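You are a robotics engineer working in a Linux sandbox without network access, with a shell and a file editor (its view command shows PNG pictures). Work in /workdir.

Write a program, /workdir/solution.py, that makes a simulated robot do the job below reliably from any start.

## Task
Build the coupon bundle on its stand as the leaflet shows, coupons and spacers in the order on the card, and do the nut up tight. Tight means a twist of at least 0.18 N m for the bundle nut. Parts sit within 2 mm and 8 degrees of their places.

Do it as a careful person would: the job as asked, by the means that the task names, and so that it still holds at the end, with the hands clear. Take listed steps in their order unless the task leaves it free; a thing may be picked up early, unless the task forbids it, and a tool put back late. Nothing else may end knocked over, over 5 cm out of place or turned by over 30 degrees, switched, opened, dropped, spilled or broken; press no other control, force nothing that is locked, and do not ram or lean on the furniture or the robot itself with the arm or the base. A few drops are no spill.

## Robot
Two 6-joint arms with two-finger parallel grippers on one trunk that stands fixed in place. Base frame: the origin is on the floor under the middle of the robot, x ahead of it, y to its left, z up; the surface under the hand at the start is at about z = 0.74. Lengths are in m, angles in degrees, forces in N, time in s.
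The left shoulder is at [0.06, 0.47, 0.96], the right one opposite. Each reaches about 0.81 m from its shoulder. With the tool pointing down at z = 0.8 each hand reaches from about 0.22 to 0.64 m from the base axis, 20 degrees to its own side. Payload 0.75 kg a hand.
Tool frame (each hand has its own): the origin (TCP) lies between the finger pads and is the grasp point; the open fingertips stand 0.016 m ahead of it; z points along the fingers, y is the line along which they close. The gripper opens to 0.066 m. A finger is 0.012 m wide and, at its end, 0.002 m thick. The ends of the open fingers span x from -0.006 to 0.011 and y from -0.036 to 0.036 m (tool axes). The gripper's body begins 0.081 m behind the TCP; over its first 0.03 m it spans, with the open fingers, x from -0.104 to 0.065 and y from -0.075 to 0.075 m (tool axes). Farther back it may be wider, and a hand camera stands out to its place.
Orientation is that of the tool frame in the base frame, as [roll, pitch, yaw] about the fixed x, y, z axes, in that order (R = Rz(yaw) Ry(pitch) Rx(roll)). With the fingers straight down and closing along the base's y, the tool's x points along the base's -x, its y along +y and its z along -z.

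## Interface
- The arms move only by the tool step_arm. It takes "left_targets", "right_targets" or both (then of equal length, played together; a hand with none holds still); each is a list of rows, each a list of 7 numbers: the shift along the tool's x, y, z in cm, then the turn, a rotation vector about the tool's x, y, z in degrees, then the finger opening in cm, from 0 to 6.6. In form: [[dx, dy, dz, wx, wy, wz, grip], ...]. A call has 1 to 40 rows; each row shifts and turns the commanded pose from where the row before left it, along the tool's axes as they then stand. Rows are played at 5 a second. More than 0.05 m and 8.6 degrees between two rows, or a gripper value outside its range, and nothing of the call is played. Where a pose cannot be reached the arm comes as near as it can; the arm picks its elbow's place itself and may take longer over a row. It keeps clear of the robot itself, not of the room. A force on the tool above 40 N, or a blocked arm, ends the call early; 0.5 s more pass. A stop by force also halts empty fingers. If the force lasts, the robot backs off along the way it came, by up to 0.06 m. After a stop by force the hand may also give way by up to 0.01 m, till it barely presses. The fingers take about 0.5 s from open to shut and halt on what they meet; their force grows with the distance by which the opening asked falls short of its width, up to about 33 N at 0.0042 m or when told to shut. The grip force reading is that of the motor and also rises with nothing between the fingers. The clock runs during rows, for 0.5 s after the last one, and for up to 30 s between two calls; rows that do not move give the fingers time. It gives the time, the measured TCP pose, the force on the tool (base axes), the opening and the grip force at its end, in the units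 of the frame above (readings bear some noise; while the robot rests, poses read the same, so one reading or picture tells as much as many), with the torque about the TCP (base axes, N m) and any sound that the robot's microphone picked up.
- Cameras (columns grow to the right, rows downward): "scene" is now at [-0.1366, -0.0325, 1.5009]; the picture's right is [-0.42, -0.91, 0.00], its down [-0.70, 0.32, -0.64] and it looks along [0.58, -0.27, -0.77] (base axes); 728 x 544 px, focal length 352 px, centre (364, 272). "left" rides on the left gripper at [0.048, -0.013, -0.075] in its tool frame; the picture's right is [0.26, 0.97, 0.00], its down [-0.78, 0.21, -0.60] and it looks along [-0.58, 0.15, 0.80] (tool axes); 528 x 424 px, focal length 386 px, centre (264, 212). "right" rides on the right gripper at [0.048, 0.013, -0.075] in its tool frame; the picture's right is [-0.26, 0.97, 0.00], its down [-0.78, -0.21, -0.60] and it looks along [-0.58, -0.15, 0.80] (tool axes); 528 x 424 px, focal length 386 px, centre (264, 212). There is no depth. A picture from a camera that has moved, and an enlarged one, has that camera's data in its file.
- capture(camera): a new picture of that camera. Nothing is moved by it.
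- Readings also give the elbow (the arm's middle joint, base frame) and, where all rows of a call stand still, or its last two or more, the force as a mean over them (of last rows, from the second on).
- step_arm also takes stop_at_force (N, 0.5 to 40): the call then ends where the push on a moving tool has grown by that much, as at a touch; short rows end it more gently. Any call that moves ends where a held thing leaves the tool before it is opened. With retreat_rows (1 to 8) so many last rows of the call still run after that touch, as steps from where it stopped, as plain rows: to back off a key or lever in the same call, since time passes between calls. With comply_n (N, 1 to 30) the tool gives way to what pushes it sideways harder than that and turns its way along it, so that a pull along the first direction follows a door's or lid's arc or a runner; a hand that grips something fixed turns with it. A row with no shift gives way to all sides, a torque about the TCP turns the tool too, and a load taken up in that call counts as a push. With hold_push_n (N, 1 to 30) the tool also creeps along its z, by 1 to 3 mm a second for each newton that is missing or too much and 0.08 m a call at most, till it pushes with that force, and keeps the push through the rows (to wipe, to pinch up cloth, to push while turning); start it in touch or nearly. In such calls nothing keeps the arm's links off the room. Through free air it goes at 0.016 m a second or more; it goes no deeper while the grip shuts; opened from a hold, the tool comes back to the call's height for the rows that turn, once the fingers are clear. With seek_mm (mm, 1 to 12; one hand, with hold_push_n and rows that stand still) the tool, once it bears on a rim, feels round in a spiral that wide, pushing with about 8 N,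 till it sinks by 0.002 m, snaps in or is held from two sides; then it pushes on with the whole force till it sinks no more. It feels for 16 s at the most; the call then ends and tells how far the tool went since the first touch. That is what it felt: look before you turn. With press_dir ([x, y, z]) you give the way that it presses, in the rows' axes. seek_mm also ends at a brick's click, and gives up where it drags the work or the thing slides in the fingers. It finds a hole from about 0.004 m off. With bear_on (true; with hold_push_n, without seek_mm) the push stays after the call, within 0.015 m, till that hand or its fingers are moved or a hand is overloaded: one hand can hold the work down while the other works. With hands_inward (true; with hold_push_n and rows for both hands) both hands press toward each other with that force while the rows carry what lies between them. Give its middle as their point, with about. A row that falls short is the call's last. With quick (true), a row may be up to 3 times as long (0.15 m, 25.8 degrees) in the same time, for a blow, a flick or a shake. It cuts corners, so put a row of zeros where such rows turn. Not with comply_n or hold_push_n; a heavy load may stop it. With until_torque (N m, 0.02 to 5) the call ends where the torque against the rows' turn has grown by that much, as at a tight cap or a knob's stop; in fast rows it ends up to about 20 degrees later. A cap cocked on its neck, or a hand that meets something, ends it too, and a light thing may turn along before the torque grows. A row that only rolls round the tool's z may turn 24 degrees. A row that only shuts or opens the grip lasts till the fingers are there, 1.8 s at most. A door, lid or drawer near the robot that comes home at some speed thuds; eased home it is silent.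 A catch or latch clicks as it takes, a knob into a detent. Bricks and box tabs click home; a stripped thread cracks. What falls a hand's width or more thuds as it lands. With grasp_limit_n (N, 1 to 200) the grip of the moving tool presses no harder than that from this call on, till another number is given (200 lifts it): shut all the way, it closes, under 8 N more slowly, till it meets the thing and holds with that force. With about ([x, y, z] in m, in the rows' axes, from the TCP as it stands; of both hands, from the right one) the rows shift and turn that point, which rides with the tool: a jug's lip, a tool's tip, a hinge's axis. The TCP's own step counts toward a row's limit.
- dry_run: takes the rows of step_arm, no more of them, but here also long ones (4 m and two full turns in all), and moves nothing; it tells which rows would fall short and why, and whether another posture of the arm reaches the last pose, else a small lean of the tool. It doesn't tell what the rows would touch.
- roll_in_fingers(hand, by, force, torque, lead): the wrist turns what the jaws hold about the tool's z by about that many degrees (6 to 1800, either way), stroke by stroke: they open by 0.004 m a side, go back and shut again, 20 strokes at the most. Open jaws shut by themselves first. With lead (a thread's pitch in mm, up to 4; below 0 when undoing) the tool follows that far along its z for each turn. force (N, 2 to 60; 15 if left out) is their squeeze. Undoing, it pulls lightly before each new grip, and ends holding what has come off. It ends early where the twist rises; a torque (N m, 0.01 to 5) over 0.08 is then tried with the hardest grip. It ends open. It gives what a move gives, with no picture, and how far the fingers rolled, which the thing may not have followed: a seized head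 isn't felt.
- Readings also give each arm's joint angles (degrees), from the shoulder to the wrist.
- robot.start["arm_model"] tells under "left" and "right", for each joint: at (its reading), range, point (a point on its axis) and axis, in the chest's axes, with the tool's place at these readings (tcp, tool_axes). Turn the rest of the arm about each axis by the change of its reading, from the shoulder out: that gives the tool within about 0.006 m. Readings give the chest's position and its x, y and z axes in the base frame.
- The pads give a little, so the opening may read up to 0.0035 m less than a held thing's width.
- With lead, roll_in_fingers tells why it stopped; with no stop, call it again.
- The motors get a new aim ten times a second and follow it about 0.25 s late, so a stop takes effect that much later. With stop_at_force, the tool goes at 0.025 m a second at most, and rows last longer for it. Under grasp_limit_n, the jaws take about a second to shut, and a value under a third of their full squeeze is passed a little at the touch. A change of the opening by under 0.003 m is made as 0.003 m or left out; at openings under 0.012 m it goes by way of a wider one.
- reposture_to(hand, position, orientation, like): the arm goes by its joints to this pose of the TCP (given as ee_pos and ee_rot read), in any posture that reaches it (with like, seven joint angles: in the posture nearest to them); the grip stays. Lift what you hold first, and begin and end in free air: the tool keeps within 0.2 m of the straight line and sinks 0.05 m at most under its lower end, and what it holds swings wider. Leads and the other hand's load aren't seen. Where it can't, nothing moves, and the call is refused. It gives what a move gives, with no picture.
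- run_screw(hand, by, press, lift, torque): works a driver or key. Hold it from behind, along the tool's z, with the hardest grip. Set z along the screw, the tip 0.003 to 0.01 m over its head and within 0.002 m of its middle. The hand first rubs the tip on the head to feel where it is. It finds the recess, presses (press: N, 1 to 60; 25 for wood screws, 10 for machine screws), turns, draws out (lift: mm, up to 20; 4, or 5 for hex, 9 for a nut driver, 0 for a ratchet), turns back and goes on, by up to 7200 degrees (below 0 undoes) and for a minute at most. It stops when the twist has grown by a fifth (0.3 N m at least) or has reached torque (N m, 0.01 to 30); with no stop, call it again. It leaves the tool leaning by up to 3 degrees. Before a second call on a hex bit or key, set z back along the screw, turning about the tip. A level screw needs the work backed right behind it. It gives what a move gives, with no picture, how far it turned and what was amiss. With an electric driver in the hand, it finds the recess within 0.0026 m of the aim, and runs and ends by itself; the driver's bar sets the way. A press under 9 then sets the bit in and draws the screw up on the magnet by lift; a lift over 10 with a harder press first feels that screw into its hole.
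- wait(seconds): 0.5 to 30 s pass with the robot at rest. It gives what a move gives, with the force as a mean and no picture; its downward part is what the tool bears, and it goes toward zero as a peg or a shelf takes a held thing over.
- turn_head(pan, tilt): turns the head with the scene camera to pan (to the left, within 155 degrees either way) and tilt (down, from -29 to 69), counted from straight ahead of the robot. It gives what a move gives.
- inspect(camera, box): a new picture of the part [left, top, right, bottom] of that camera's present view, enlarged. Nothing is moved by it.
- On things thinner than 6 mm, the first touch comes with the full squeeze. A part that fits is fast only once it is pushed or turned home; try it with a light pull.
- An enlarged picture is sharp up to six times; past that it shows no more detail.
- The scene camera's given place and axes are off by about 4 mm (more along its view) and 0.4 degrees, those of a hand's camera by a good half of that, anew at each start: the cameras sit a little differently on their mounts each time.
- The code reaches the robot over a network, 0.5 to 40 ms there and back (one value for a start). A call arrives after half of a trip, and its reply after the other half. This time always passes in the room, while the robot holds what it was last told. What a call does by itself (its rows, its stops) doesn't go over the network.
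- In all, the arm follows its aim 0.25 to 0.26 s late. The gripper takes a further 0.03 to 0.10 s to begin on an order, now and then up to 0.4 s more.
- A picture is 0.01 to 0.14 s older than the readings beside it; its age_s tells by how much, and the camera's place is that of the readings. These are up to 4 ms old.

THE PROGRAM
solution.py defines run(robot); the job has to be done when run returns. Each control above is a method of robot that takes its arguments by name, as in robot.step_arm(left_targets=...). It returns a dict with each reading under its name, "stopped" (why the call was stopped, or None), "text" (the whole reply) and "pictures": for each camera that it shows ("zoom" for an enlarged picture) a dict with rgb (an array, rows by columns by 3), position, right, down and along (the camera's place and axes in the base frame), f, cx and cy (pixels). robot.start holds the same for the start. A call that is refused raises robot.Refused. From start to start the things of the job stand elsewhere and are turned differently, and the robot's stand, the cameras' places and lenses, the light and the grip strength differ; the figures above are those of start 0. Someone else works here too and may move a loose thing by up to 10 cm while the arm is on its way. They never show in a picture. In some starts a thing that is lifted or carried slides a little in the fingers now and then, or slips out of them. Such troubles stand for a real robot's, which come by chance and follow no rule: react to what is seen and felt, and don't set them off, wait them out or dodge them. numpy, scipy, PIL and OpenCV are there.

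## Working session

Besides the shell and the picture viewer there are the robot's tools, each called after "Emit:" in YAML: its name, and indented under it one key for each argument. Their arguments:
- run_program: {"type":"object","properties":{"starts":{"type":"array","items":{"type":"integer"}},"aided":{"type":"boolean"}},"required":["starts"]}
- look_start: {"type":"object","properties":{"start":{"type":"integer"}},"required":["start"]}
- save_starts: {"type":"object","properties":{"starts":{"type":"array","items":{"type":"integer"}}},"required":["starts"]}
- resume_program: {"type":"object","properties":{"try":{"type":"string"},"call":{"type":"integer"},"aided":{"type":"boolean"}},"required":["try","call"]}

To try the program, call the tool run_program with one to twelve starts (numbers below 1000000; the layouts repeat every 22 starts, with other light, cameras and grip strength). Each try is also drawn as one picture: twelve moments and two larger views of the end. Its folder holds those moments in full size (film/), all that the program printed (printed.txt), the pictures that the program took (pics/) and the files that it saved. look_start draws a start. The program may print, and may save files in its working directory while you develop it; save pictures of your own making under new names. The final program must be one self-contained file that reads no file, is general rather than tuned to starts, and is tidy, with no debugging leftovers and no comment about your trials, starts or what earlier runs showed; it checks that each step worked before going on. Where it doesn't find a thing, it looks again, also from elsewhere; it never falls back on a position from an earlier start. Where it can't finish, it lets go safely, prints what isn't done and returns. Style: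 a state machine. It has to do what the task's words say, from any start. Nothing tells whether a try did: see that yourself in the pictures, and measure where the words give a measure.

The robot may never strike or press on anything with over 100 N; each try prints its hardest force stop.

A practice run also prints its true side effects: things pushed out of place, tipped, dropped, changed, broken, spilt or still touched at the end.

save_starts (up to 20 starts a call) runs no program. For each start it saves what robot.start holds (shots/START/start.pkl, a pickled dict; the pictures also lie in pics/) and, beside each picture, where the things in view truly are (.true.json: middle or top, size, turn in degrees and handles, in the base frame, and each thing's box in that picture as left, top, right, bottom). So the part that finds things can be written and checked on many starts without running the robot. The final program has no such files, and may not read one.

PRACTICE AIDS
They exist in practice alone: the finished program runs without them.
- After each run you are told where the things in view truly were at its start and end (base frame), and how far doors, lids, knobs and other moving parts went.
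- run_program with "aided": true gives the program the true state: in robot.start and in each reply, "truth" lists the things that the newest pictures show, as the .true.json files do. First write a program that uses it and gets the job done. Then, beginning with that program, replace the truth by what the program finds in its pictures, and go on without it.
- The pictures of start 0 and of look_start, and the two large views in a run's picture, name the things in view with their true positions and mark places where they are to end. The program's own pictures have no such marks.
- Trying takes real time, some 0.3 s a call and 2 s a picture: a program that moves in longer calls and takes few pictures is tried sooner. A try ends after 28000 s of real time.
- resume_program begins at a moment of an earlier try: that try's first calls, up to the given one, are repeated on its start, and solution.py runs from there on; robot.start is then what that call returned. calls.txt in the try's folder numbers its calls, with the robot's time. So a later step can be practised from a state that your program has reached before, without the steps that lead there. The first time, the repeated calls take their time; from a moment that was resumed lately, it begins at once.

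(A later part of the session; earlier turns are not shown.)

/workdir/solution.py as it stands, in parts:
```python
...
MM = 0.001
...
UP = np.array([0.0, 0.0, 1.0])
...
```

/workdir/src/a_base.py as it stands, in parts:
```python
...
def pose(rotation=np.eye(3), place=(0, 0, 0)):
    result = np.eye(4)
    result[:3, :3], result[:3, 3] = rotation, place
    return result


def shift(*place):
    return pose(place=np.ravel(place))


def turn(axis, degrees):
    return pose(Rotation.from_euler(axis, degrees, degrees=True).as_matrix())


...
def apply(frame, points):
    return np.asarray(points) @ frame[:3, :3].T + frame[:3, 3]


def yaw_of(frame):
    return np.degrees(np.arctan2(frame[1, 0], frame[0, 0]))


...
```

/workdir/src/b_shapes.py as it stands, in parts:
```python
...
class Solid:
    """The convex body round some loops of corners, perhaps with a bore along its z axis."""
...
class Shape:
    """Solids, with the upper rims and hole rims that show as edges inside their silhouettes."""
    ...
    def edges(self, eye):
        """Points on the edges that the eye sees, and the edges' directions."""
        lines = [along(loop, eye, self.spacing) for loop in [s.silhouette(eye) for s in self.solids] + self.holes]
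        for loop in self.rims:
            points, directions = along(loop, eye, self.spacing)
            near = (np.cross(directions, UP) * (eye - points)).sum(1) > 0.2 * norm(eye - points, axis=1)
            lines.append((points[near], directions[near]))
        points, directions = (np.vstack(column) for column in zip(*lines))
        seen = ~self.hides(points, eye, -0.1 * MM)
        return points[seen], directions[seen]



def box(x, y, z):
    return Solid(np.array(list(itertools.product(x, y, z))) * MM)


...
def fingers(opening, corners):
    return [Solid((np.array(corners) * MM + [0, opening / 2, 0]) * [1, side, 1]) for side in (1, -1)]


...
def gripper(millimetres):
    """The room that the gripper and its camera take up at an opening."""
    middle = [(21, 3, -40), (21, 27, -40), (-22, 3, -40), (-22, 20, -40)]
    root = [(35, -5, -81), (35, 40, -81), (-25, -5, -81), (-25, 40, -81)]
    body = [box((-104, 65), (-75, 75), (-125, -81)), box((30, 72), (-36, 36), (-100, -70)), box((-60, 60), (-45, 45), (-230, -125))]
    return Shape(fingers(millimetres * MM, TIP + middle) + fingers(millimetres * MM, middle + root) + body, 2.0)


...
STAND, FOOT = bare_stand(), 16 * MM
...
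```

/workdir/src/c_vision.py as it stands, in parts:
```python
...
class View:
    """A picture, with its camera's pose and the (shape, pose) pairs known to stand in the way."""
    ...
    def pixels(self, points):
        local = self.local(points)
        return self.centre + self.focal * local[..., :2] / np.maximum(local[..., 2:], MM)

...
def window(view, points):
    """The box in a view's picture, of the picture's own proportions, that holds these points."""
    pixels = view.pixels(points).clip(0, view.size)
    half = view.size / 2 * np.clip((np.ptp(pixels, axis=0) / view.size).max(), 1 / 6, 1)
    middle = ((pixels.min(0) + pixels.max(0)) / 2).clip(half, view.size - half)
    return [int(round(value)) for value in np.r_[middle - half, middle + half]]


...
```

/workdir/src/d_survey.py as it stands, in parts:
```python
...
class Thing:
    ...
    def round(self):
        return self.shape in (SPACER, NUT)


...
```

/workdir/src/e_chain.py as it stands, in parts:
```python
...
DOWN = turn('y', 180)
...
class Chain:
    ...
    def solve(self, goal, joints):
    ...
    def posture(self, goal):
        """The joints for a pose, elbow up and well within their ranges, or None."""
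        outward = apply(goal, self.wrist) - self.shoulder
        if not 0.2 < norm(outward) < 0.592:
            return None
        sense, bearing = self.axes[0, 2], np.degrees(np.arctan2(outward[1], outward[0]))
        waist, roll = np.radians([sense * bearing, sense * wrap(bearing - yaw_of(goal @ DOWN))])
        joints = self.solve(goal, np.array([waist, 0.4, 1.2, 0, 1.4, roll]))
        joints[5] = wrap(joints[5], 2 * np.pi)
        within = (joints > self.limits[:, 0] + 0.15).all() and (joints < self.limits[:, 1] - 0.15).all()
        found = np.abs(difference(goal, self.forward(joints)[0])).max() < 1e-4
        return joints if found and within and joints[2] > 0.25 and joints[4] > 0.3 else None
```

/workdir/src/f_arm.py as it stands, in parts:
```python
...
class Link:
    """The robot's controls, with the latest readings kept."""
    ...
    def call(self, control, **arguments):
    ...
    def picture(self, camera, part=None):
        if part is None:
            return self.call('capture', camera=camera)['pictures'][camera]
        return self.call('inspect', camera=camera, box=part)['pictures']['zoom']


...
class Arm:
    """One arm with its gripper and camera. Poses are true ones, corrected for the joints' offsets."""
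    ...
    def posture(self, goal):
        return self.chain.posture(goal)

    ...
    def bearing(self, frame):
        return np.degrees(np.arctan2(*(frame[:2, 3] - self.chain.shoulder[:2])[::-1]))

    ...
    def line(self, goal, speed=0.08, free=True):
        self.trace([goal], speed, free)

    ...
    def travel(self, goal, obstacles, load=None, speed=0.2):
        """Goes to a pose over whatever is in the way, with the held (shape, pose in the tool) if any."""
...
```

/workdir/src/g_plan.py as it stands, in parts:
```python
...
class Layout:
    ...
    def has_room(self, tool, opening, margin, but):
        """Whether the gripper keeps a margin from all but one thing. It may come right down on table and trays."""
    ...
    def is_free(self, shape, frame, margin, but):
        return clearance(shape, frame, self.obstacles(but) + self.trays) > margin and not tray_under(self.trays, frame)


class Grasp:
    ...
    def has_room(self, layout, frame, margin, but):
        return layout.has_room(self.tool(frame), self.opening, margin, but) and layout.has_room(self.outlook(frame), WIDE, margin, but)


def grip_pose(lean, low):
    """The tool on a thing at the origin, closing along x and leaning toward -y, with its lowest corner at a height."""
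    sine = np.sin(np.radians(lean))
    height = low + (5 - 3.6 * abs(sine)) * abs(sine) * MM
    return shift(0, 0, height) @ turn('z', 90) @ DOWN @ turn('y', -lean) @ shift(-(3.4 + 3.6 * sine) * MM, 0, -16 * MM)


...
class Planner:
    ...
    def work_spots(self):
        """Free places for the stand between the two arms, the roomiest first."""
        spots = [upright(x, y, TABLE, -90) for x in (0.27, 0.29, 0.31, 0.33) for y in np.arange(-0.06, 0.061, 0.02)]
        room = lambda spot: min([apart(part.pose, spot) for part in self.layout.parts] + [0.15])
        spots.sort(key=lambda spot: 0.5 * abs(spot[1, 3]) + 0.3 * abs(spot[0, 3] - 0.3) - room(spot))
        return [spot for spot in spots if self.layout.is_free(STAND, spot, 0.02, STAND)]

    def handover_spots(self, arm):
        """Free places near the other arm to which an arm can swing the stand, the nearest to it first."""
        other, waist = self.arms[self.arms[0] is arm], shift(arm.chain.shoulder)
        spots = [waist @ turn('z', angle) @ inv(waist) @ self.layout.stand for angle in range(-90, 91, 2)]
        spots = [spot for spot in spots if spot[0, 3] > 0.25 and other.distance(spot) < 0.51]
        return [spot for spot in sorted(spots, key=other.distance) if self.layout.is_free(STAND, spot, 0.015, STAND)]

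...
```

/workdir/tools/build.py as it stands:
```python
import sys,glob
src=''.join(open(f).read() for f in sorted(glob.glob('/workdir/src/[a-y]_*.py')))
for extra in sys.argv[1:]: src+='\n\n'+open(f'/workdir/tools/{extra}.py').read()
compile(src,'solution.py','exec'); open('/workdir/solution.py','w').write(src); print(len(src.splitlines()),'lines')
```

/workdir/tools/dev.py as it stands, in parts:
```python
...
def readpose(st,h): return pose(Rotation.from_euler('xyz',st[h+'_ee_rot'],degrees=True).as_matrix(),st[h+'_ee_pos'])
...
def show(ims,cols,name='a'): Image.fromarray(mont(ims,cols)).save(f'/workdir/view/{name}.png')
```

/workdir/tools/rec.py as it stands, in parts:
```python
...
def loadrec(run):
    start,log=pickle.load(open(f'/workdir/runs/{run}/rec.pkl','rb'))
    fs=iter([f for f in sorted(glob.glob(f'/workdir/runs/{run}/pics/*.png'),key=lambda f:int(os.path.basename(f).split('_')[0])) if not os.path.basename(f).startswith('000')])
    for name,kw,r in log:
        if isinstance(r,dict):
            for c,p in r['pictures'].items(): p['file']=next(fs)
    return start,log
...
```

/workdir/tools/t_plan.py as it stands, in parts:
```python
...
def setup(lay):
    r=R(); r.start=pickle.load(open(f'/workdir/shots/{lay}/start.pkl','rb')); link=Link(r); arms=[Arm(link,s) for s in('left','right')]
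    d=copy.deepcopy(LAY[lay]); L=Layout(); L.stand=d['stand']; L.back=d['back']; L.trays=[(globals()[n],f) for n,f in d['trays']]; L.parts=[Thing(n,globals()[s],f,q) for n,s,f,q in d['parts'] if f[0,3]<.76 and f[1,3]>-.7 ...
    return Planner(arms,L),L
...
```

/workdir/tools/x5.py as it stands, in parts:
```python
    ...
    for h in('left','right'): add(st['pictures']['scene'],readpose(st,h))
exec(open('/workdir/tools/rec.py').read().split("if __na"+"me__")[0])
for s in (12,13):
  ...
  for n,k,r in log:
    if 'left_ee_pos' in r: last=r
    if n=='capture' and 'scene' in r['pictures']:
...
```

View /workdir/view/a.png

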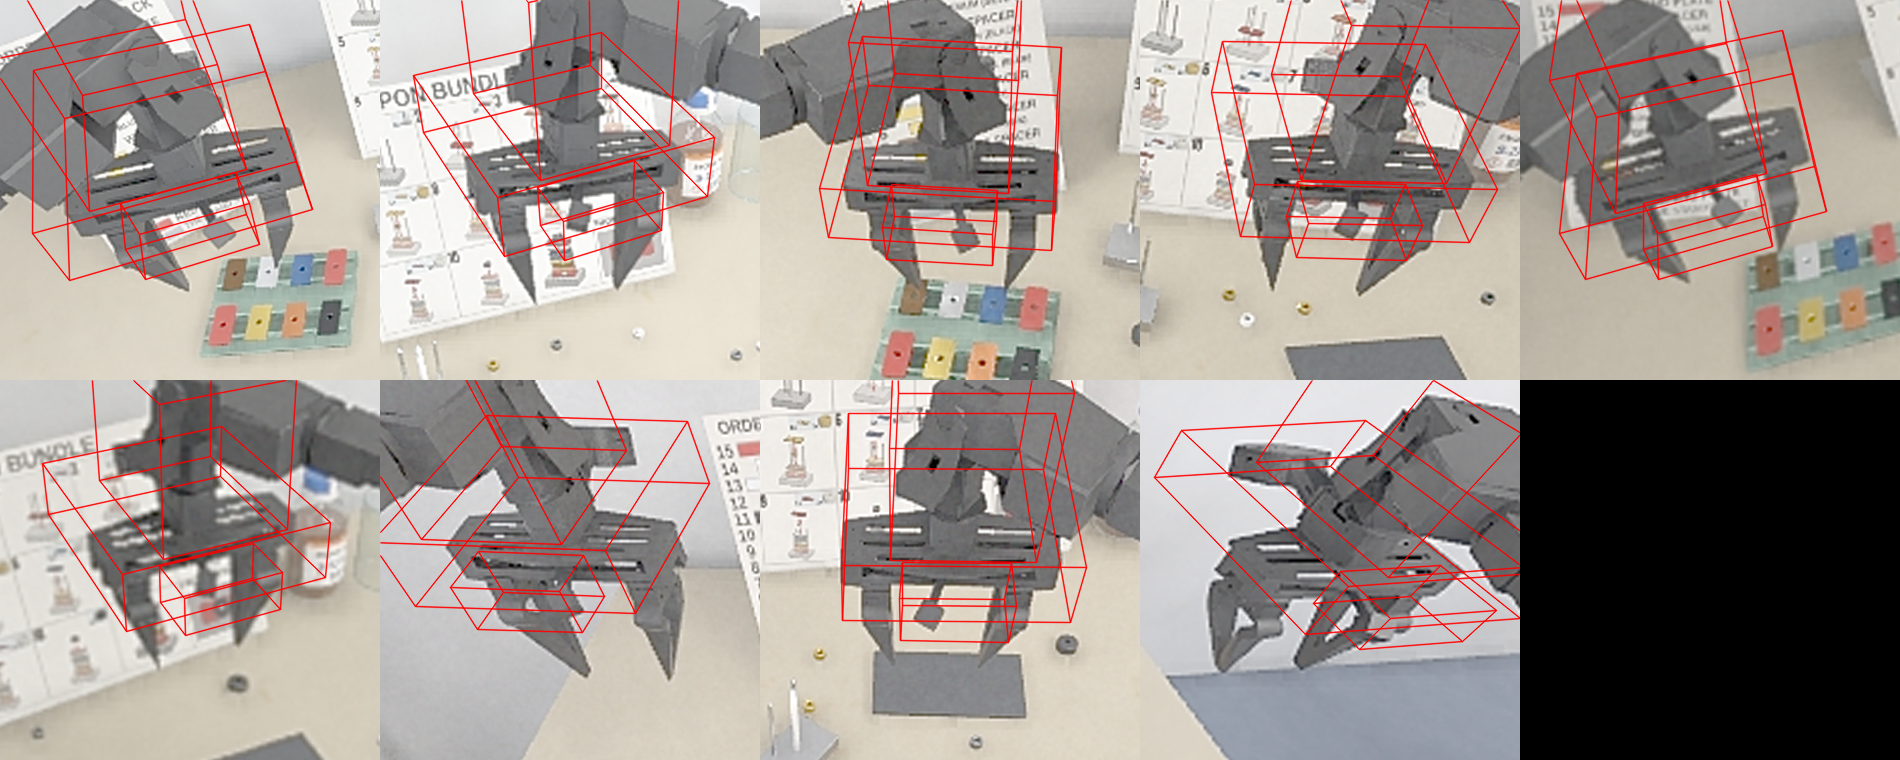

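```bash
cd /workdir && cat > tools/p_hand.py <<'EOF'
class Job:
    def __init__(s,robot): s.link=Link(robot); s.arms=[Arm(s.link,h) for h in('left','right')]
    def run(s):
        for a in s.arms: a.travel(a.rest,[])
        a=s.arms[0]; s.link.call('turn_head',pan=15,tilt=35); v=View(s.link.picture('scene')); c=np.array([.42,.2,1.12])
        ray=(c-v.eye)/norm(c-v.eye); z=-UP+ray*ray[2]; z/=norm(z); R=pose(np.c_[-ray,np.cross(z,-ray),z])
        for roll in(0,90,-90):
            T=shift(c)@R@turn('z',roll)@shift(0,0,.08)
            s.link.call('reposture_to',hand='left',position=T[:3,3].tolist(),orientation=Rotation.from_matrix(T[:3,:3]).as_euler('xyz',degrees=True).tolist())
            s.link.picture('scene',window(v,c+.13*np.vstack([np.eye(3),-np.eye(3)])))
EOF
python3 tools/build.py p_hand record
```

```text
1161 lines
```

Emit:
run_program:
  starts: [5]
  aided: true

```text
start 5: the program ran to its end; ended at 16 s after 12 calls; force stops 0; side effects: none; picture: runs/017_start5/film.png
truly, at the start (base frame, m): coupon stand middle [0.33, 0.11, 0.798], turned 3.0 degrees; end plate middle [0.525, 0.231, 0.756], turned 5.0 degrees; copper coupon middle [0.441, 0.266, 0.756], turned 6.0 degrees; brass spacer middle [0.493, 0.112, 0.744], turned 68.0 degrees; bronze coupon middle [0.511, 0.362, 0.756], turned 8.0 degrees; brass coupon middle [0.436, 0.31, 0.756], turned 5.0 degrees; plastic spacer middle [0.556, -0.22, 0.744], turned 20.0 degrees; blued steel coupon middle [0.52, 0.275, 0.756], turned 7.0 degrees; steel spacer middle [0.523, -0.335, 0.744], turned -32.0 degrees; cast iron coupon middle [0.445, 0.223, 0.756], turned 4.0 degrees; steel spacer middle [0.435, -0.285, 0.744], turned -52.0 degrees; aluminium coupon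 middle [0.516, 0.319, 0.756], turned 6.0 degrees; plastic spacer middle [0.627, -0.04, 0.744], turned -176.0 degrees; end plate middle [0.431, 0.354, 0.756], turned 7.0 degrees; bundle nut middle [0.629, -0.233, 0.747], turned 170.0 degrees; ribbed board middle [0.478, 0.292, 0.747], turned -84.0 degrees
truly, at the end (base frame, m): coupon stand middle [0.33, 0.11, 0.798], turned 3.0 degrees; end plate middle [0.525, 0.231, 0.756], turned 5.0 degrees; plastic spacer middle [0.465, 0.055, 0.744], turned 63.0 degrees; copper coupon middle [0.441, 0.266, 0.756], turned 6.0 degrees; brass spacer middle [0.493, 0.112, 0.744], turned 68.0 degrees; bronze coupon middle [0.511, 0.362, 0.756], turned 8.0 degrees; brass coupon middle [0.436, 0.31, 0.756], turned 5.0 degrees; plastic spacer middle [0.556, -0.22, 0.744], turned 20.0 degrees; blued steel coupon middle [0.52, 0.275, 0.756], turned 7.0 degrees; steel spacer middle [0.523, -0.335, 0.744], turned -32.0 degrees; cast iron coupon middle [0.445, 0.223, 0.756], turned 4.0 degrees; steel spacer middle [0.435, -0.285, 0.744], turned -52.0 degrees; aluminium coupon middle [0.516, 0.319, 0.756], turned 6.0 degrees; end plate middle [0.431, 0.354, 0.756], turned 7.0 degrees; bundle nut middle [0.629, -0.233, 0.747], turned 170.0 degrees; ribbed board middle [0.478, 0.292, 0.747], turned -84.0 degrees
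cpu 0 wall 19 calls 12
```

```bash
cd /workdir && cat > tools/x6.py <<'EOF'
exec(open('/workdir/tools/rec.py').read().split("if __na"+"me__")[0])
st,log=loadrec('017_start5'); ims=[]
for n,k,r in log:
    if isinstance(r,str): print(r); continue
    if 'left_ee_pos' in r: last=r
    if n=='inspect':
        p=r['pictures']['zoom']; p={**p,'rgb':np.array(Image.open(p['file']).convert('RGB'))}; v=View(p); T=readpose(last,'left')
        im=(255*(v.rgb/255.)**0.45).astype(np.uint8); ax=1 if not ims else 0
        a,z=np.meshgrid(np.arange(-130,130,.4),np.arange(-240,40,.4)); P=np.zeros((*a.shape,3)); P[...,ax]=a*MM; P[...,2]=z*MM
        o=cv2.remap(im,v.pixels(apply(T,P)).astype(np.float32),None,cv2.INTER_CUBIC); g=o.copy()
        for t in range(-120,130,20): cv2.line(g,(int((t+130)*2.5),0),(int((t+130)*2.5),700),(255,0,0)); cv2.putText(o,str(t),(int((t+130)*2.5)-12,695),0,.4,(0,0,255))
        for t in range(-220,40,20): cv2.line(g,(0,int((t+240)*2.5)),(650,int((t+240)*2.5)),(255,0,0)); cv2.putText(o,str(t),(2,int((t+240)*2.5)+4),0,.4,(0,0,255))
        ims.append(cv2.addWeighted(o,.7,g,.3,0)); print(apply(inv(T),v.eye))
show(ims,3)
EOF
python3 tools/x6.py
```

```text
[ 0.703  0.006 -0.079]
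[ 0.012 -0.703 -0.079]
[-0.005  0.704 -0.079]
```

View /workdir/view/a.png

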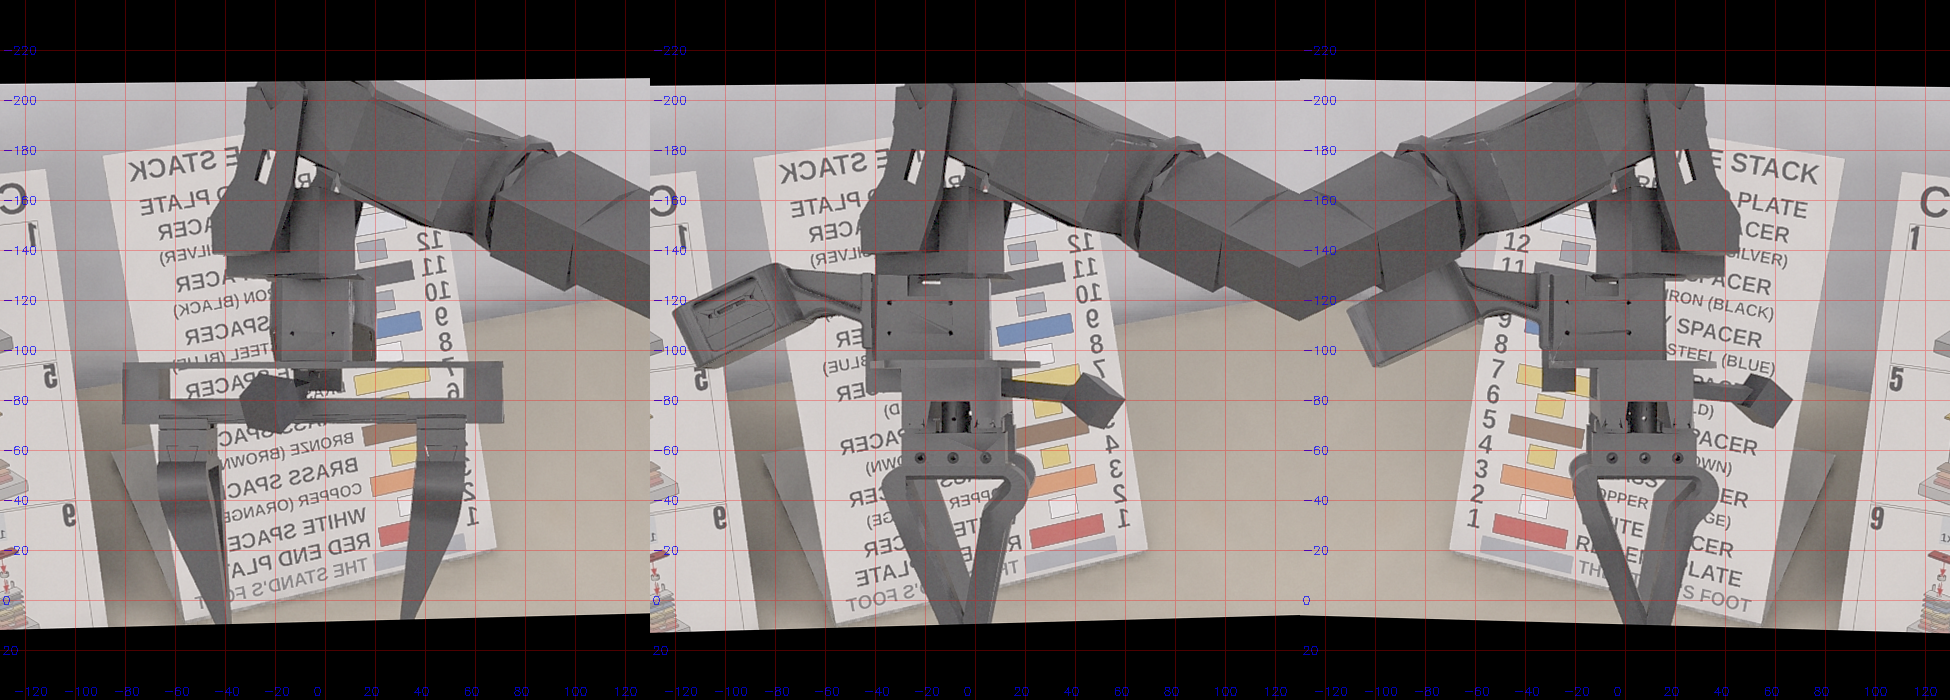

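```bash
cd /workdir && python3 - <<'EOF'
s=open('/workdir/src/b_shapes.py').read()
a=s.index("    middle = [(21, 3, -40)"); b=s.index("    return Shape(fingers(millimetres")
s=s[:a]+'''    middle = [(30, 3, -45), (30, 29, -45), (-25, 3, -45), (-25, 25, -45)]
    root = [(28, -3, -80), (28, 30, -80), (-23, -3, -80), (-23, 30, -80)]
    bracket = [(x, y, z) for x, z in ((-30, -100), (-107, -97), (-115, -122), (-72, -143), (-30, -138)) for y in (-26, 26)]
    rail, camera, wrist = box((-24, 34), (-76, 76), (-102, -79)), box((30, 66), (-27, 27), (-98, -73)), box((-45, 45), (-45, 45), (-230, -100))
    body = [rail, camera, wrist, Solid(np.array(bracket) * MM)]
'''+s[b:]
s=s.replace("        return points[seen], directions[seen]\n\n\n\n","        return points[seen], directions[seen]\n\n\n")
open('/workdir/src/b_shapes.py','w').write(s)
EOF
(python3 tools/t_plan.py 0 1 2 3 4 5 6 7 8 9 10 > view/p1.txt 2>&1 & python3 tools/t_plan.py 11 12 13 14 15 16 17 18 19 20 21 > view/p2.txt 2>&1; wait); cat view/p1.txt view/p2.txt | sed -E 's/ [pcsn][lr]-?[0-9]+//g' | cut -c1-200
```

```text
0 r38 r0.59>0.27,0.02 | [brown coupon [0.55 0.09] relay l20 39 [0.35 0.16]] [silver coupon [0.53 0.05] relay l20 39 [0.35 0.16]] 2 3
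1 r22 r0.64>0.25,0.14 l0 r0.38>0.27,0.00 | 2 2
2 r0 r0.40>0.29,0.00 | [silver coupon [0.53 0.02] NONE] [nut [ 0.66 -0.46] relay r20 40 [ 0.43 -0.16]] 1 3
3 l22 r0.55>0.27,0.00 | [white spacer [0.69 0.16] NONE] [gold spacer [0.6  0.06] relay l45 29 [0.39 0.12]] [nut [ 0.63 -0.25] relay r20 40 [ 0.39 -0.16]] 2 3
4 l38 r0.67>0.29,0.00 | 0 2
5 l0 r0.45>0.29,0.00 | [white spacer [ 0.62 -0.04] NONE] [nut [ 0.63 -0.23] relay r20 40 [ 0.39 -0.12]] 1 2
6 r12 r0.55>0.27,0.00 | 1 2
7 l0 r0.44>0.29,0.00 | 1 2
8 r22 r0.63>0.26,0.12 l0 r0.40>0.27,0.00 | 2 2
9 r22 r0.62>0.27,0.06 | [nut [ 0.6  -0.21] NONE] [white spacer [ 0.57 -0.36] NONE] 1 5
10 r12 r0.57>0.29,0.02 | [red end plate [0.53 0.05] relay l-25 39 [0.35 0.16]] [white spacer [ 0.65 -0.12] relay r45 29 [ 0.51 -0.28]] 1 3
11 r0 r0.38>0.27,0.00 | [white spacer [0.62 0.07] NONE] [nut [0.46 0.04] relay l20 40 [0.39 0.12]] 1 3
12 r22 r0.63>0.27,0.04 | [gold spacer [ 0.7  -0.17] NONE] 0 2
13 r12 r0.55>0.33,0.00 | 1 2
14 l30 r0.66>0.39,-0.10 r0 r0.49>0.27,-0.02 | [white spacer [0.66 0.08] NONE] 2 2
15 l22 r0.64>0.35,-0.10 r0 r0.47>0.27,0.00 | 2 2
16 r0 r0.51>0.29,0.00 | [white spacer [ 0.64 -0.08] NONE] 1 2
17 r38 r0.68>0.26,0.18 l0 r0.35>0.27,0.00 | [gold spacer [0.63 0.07] NONE] [nut [ 0.64 -0.25] relay r33 40 [ 0.39 -0.12]] 2 3
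18 r12 r0.56>0.27,0.02 | 1 2
19 l38 r0.69>0.26,-0.19 r0 r0.35>0.29,0.00 | [red end plate [0.6  0.15] relay l-25 39 [0.39 0.12]] [nut [0.5  0.01] relay l20 40 [0.39 0.12]] [grey spacer [ 0.66 -0.12] NONE] 2 3
20 r0 r0.49>0.27,0.00 | 1 2
21 l22 r0.63>0.25,-0.13 l22 r0.63>0.25,-0.13 l22 r0.63>0.25,-0.13 | [red end plate [0.41 0.24] relay l5 66 [0.27 0.08]] [red end plate [0.47 0.1 ] relay l5 66 [0.27 0.08]] [orange coupon [0.4  0.16] r
```

```bash
cd /workdir && cat > tools/x7.py <<'EOF'
exec(open('/workdir/tools/t_plan.py').read().split("if __na"+"me__")[0])
P,L=setup(5); L.stand=P.work_spots()[0]
p=[p for p in L.parts if norm(p.pose[:2,3]-[.62,-.04])<.02][0]; a=P.arms[1]; print(a.chain.wrist,a.chain.shoulder,np.degrees(a.chain.limits))
for ln in(27,34,41,48,55):
    g=grip_pose(ln,MM); T=p.pose@turn('z',a.bearing(p.pose)-yaw_of(g@DOWN))@g
    for F in(T,T@shift(.015,0,-.055)):
        j=a.posture(F); print(ln,norm(apply(F,a.chain.wrist)-a.chain.shoulder).round(3),None if j is None else np.degrees(j),np.degrees(a.chain.solve(F,np.array([.6,.8,1,0,1,0]))),L.has_room(F,.029,.004,p))
EOF
python3 tools/x7.py
```

```text
[-0.   0.  -0.2] [ 0.06 -0.47  0.96] [[-175.  175.]
 [-104.   70.]
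 [   2.  178.]
 [-175.  175.]
 [-105.  126.]
 [-175.  175.]]
27 0.618 None [37.382 91.401 -9.969 -0.002 71.611 -0.046] True
27 0.579 [37.382 60.005 45.306 -0.001 47.733 -0.047] [37.382 60.005 45.306 -0.001 47.733 -0.047] True
34 0.596 None [37.382 71.751 32.306 -0.001 41.988 -0.047] True
34 0.551 [37.382 54.365 60.192 -0.    31.487 -0.048] [37.382 54.365 60.192 -0.    31.487 -0.048] True
41 0.576 None [37.382 65.872 47.496  0.001 25.677 -0.049] True
41 0.526 None [37.382 51.5   70.553  0.003 16.992 -0.051] True
48 0.559 None [37.382 63.274 56.763  0.006 12.008 -0.054] True
48 0.505 None [37.382 50.518 78.185  0.031  3.341 -0.079] True
55 0.545 None [37.382 62.443 63.104 -0.23  -0.502  0.182] False
55 0.489 None [37.382 51.105 83.643 -0.016 -9.703 -0.032] True
```

```bash
cd /workdir && python3 - <<'EOF'
s=open('/workdir/src/e_chain.py').read()
s=s.replace("within = (joints > self.limits[:, 0] + 0.15).all() and (joints < self.limits[:, 1] - 0.15).all()","within = (np.abs(joints - self.limits.mean(1)) < np.ptp(self.limits, axis=1) / 2 - [0.15, 0.03, 0.15, 0.15, 0.15, 0.15]).all()").replace("joints[4] > 0.3","joints[4] > 0.2")
open('/workdir/src/e_chain.py','w').write(s)
s=open('/workdir/src/g_plan.py').read()
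s=s.replace("for x in (0.27, 0.29, 0.31, 0.33) for y in np.arange(-0.06, 0.061, 0.02)]","for x in (0.255, 0.27, 0.29, 0.31, 0.33) for y in np.arange(-0.06, 0.061, 0.02)]").replace("is_free(STAND, spot, 0.02, STAND)","is_free(STAND, spot, 0.015, STAND)")
open('/workdir/src/g_plan.py','w').write(s)
EOF
(python3 tools/t_plan.py 0 1 2 3 4 5 6 7 8 9 10 > view/p1.txt 2>&1 & python3 tools/t_plan.py 11 12 13 14 15 16 17 18 19 20 21 > view/p2.txt 2>&1; wait); cat view/p1.txt view/p2.txt | sed -E 's/ [pcsn][lr]-?[0-9]+//g' | cut -c1-200
```

```text
0 r12 r0.59>0.27,0.09 l0 r0.44>0.27,0.00 | [brown coupon [0.55 0.09] relay l-25 65 [0.35 0.16]] 3 3
1 r22 r0.64>0.25,0.14 l0 r0.38>0.26,0.00 | 2 2
2 r0 r0.40>0.29,0.00 | [nut [ 0.66 -0.46] relay r20 40 [ 0.43 -0.16]] 1 3
3 l22 r0.55>0.27,0.00 | [nut [ 0.63 -0.25] relay r20 40 [ 0.39 -0.16]] 2 3
4 l38 r0.67>0.29,0.00 | 1 2
5 l0 r0.45>0.29,0.00 | [nut [ 0.63 -0.23] relay r20 40 [ 0.39 -0.12]] 1 2
6 r12 r0.55>0.26,0.00 | 1 2
7 l0 r0.44>0.29,0.00 | 1 2
8 l38 r0.66>0.26,0.06 | 1 2
9 r30 r0.62>0.26,0.04 | [nut [ 0.6  -0.21] relay r20 40 [ 0.35 -0.12]] [white spacer [ 0.57 -0.36] NONE] 1 4
10 r12 r0.57>0.29,0.02 | 1 2
11 r0 r0.38>0.26,0.00 | 1 2
12 r30 r0.63>0.26,0.00 | 1 2
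13 r12 r0.55>0.33,0.00 | 1 2
14 l30 r0.66>0.39,-0.10 r0 r0.49>0.26,-0.02 | 2 2
15 l22 r0.64>0.35,-0.10 r0 r0.47>0.26,0.00 | 3 3
16 r0 r0.51>0.29,0.00 | 1 2
17 r38 r0.68>0.26,0.18 l0 r0.35>0.26,0.00 | [nut [ 0.64 -0.25] relay r33 40 [ 0.39 -0.12]] 2 3
18 r12 r0.56>0.29,0.00 | 1 2
19 l38 r0.69>0.26,-0.19 r0 r0.35>0.29,0.00 | [red end plate [0.6  0.15] relay l20 39 [0.39 0.12]] [nut [0.5  0.01] relay l20 40 [0.39 0.12]] 2 3
20 r0 r0.49>0.26,0.00 | 1 2
21 r30 r0.63>0.26,-0.04 | [nut [0.59 0.02] relay l33 40 [0.27 0.12]] [white spacer [ 0.59 -0.25] NONE] 1 4
```

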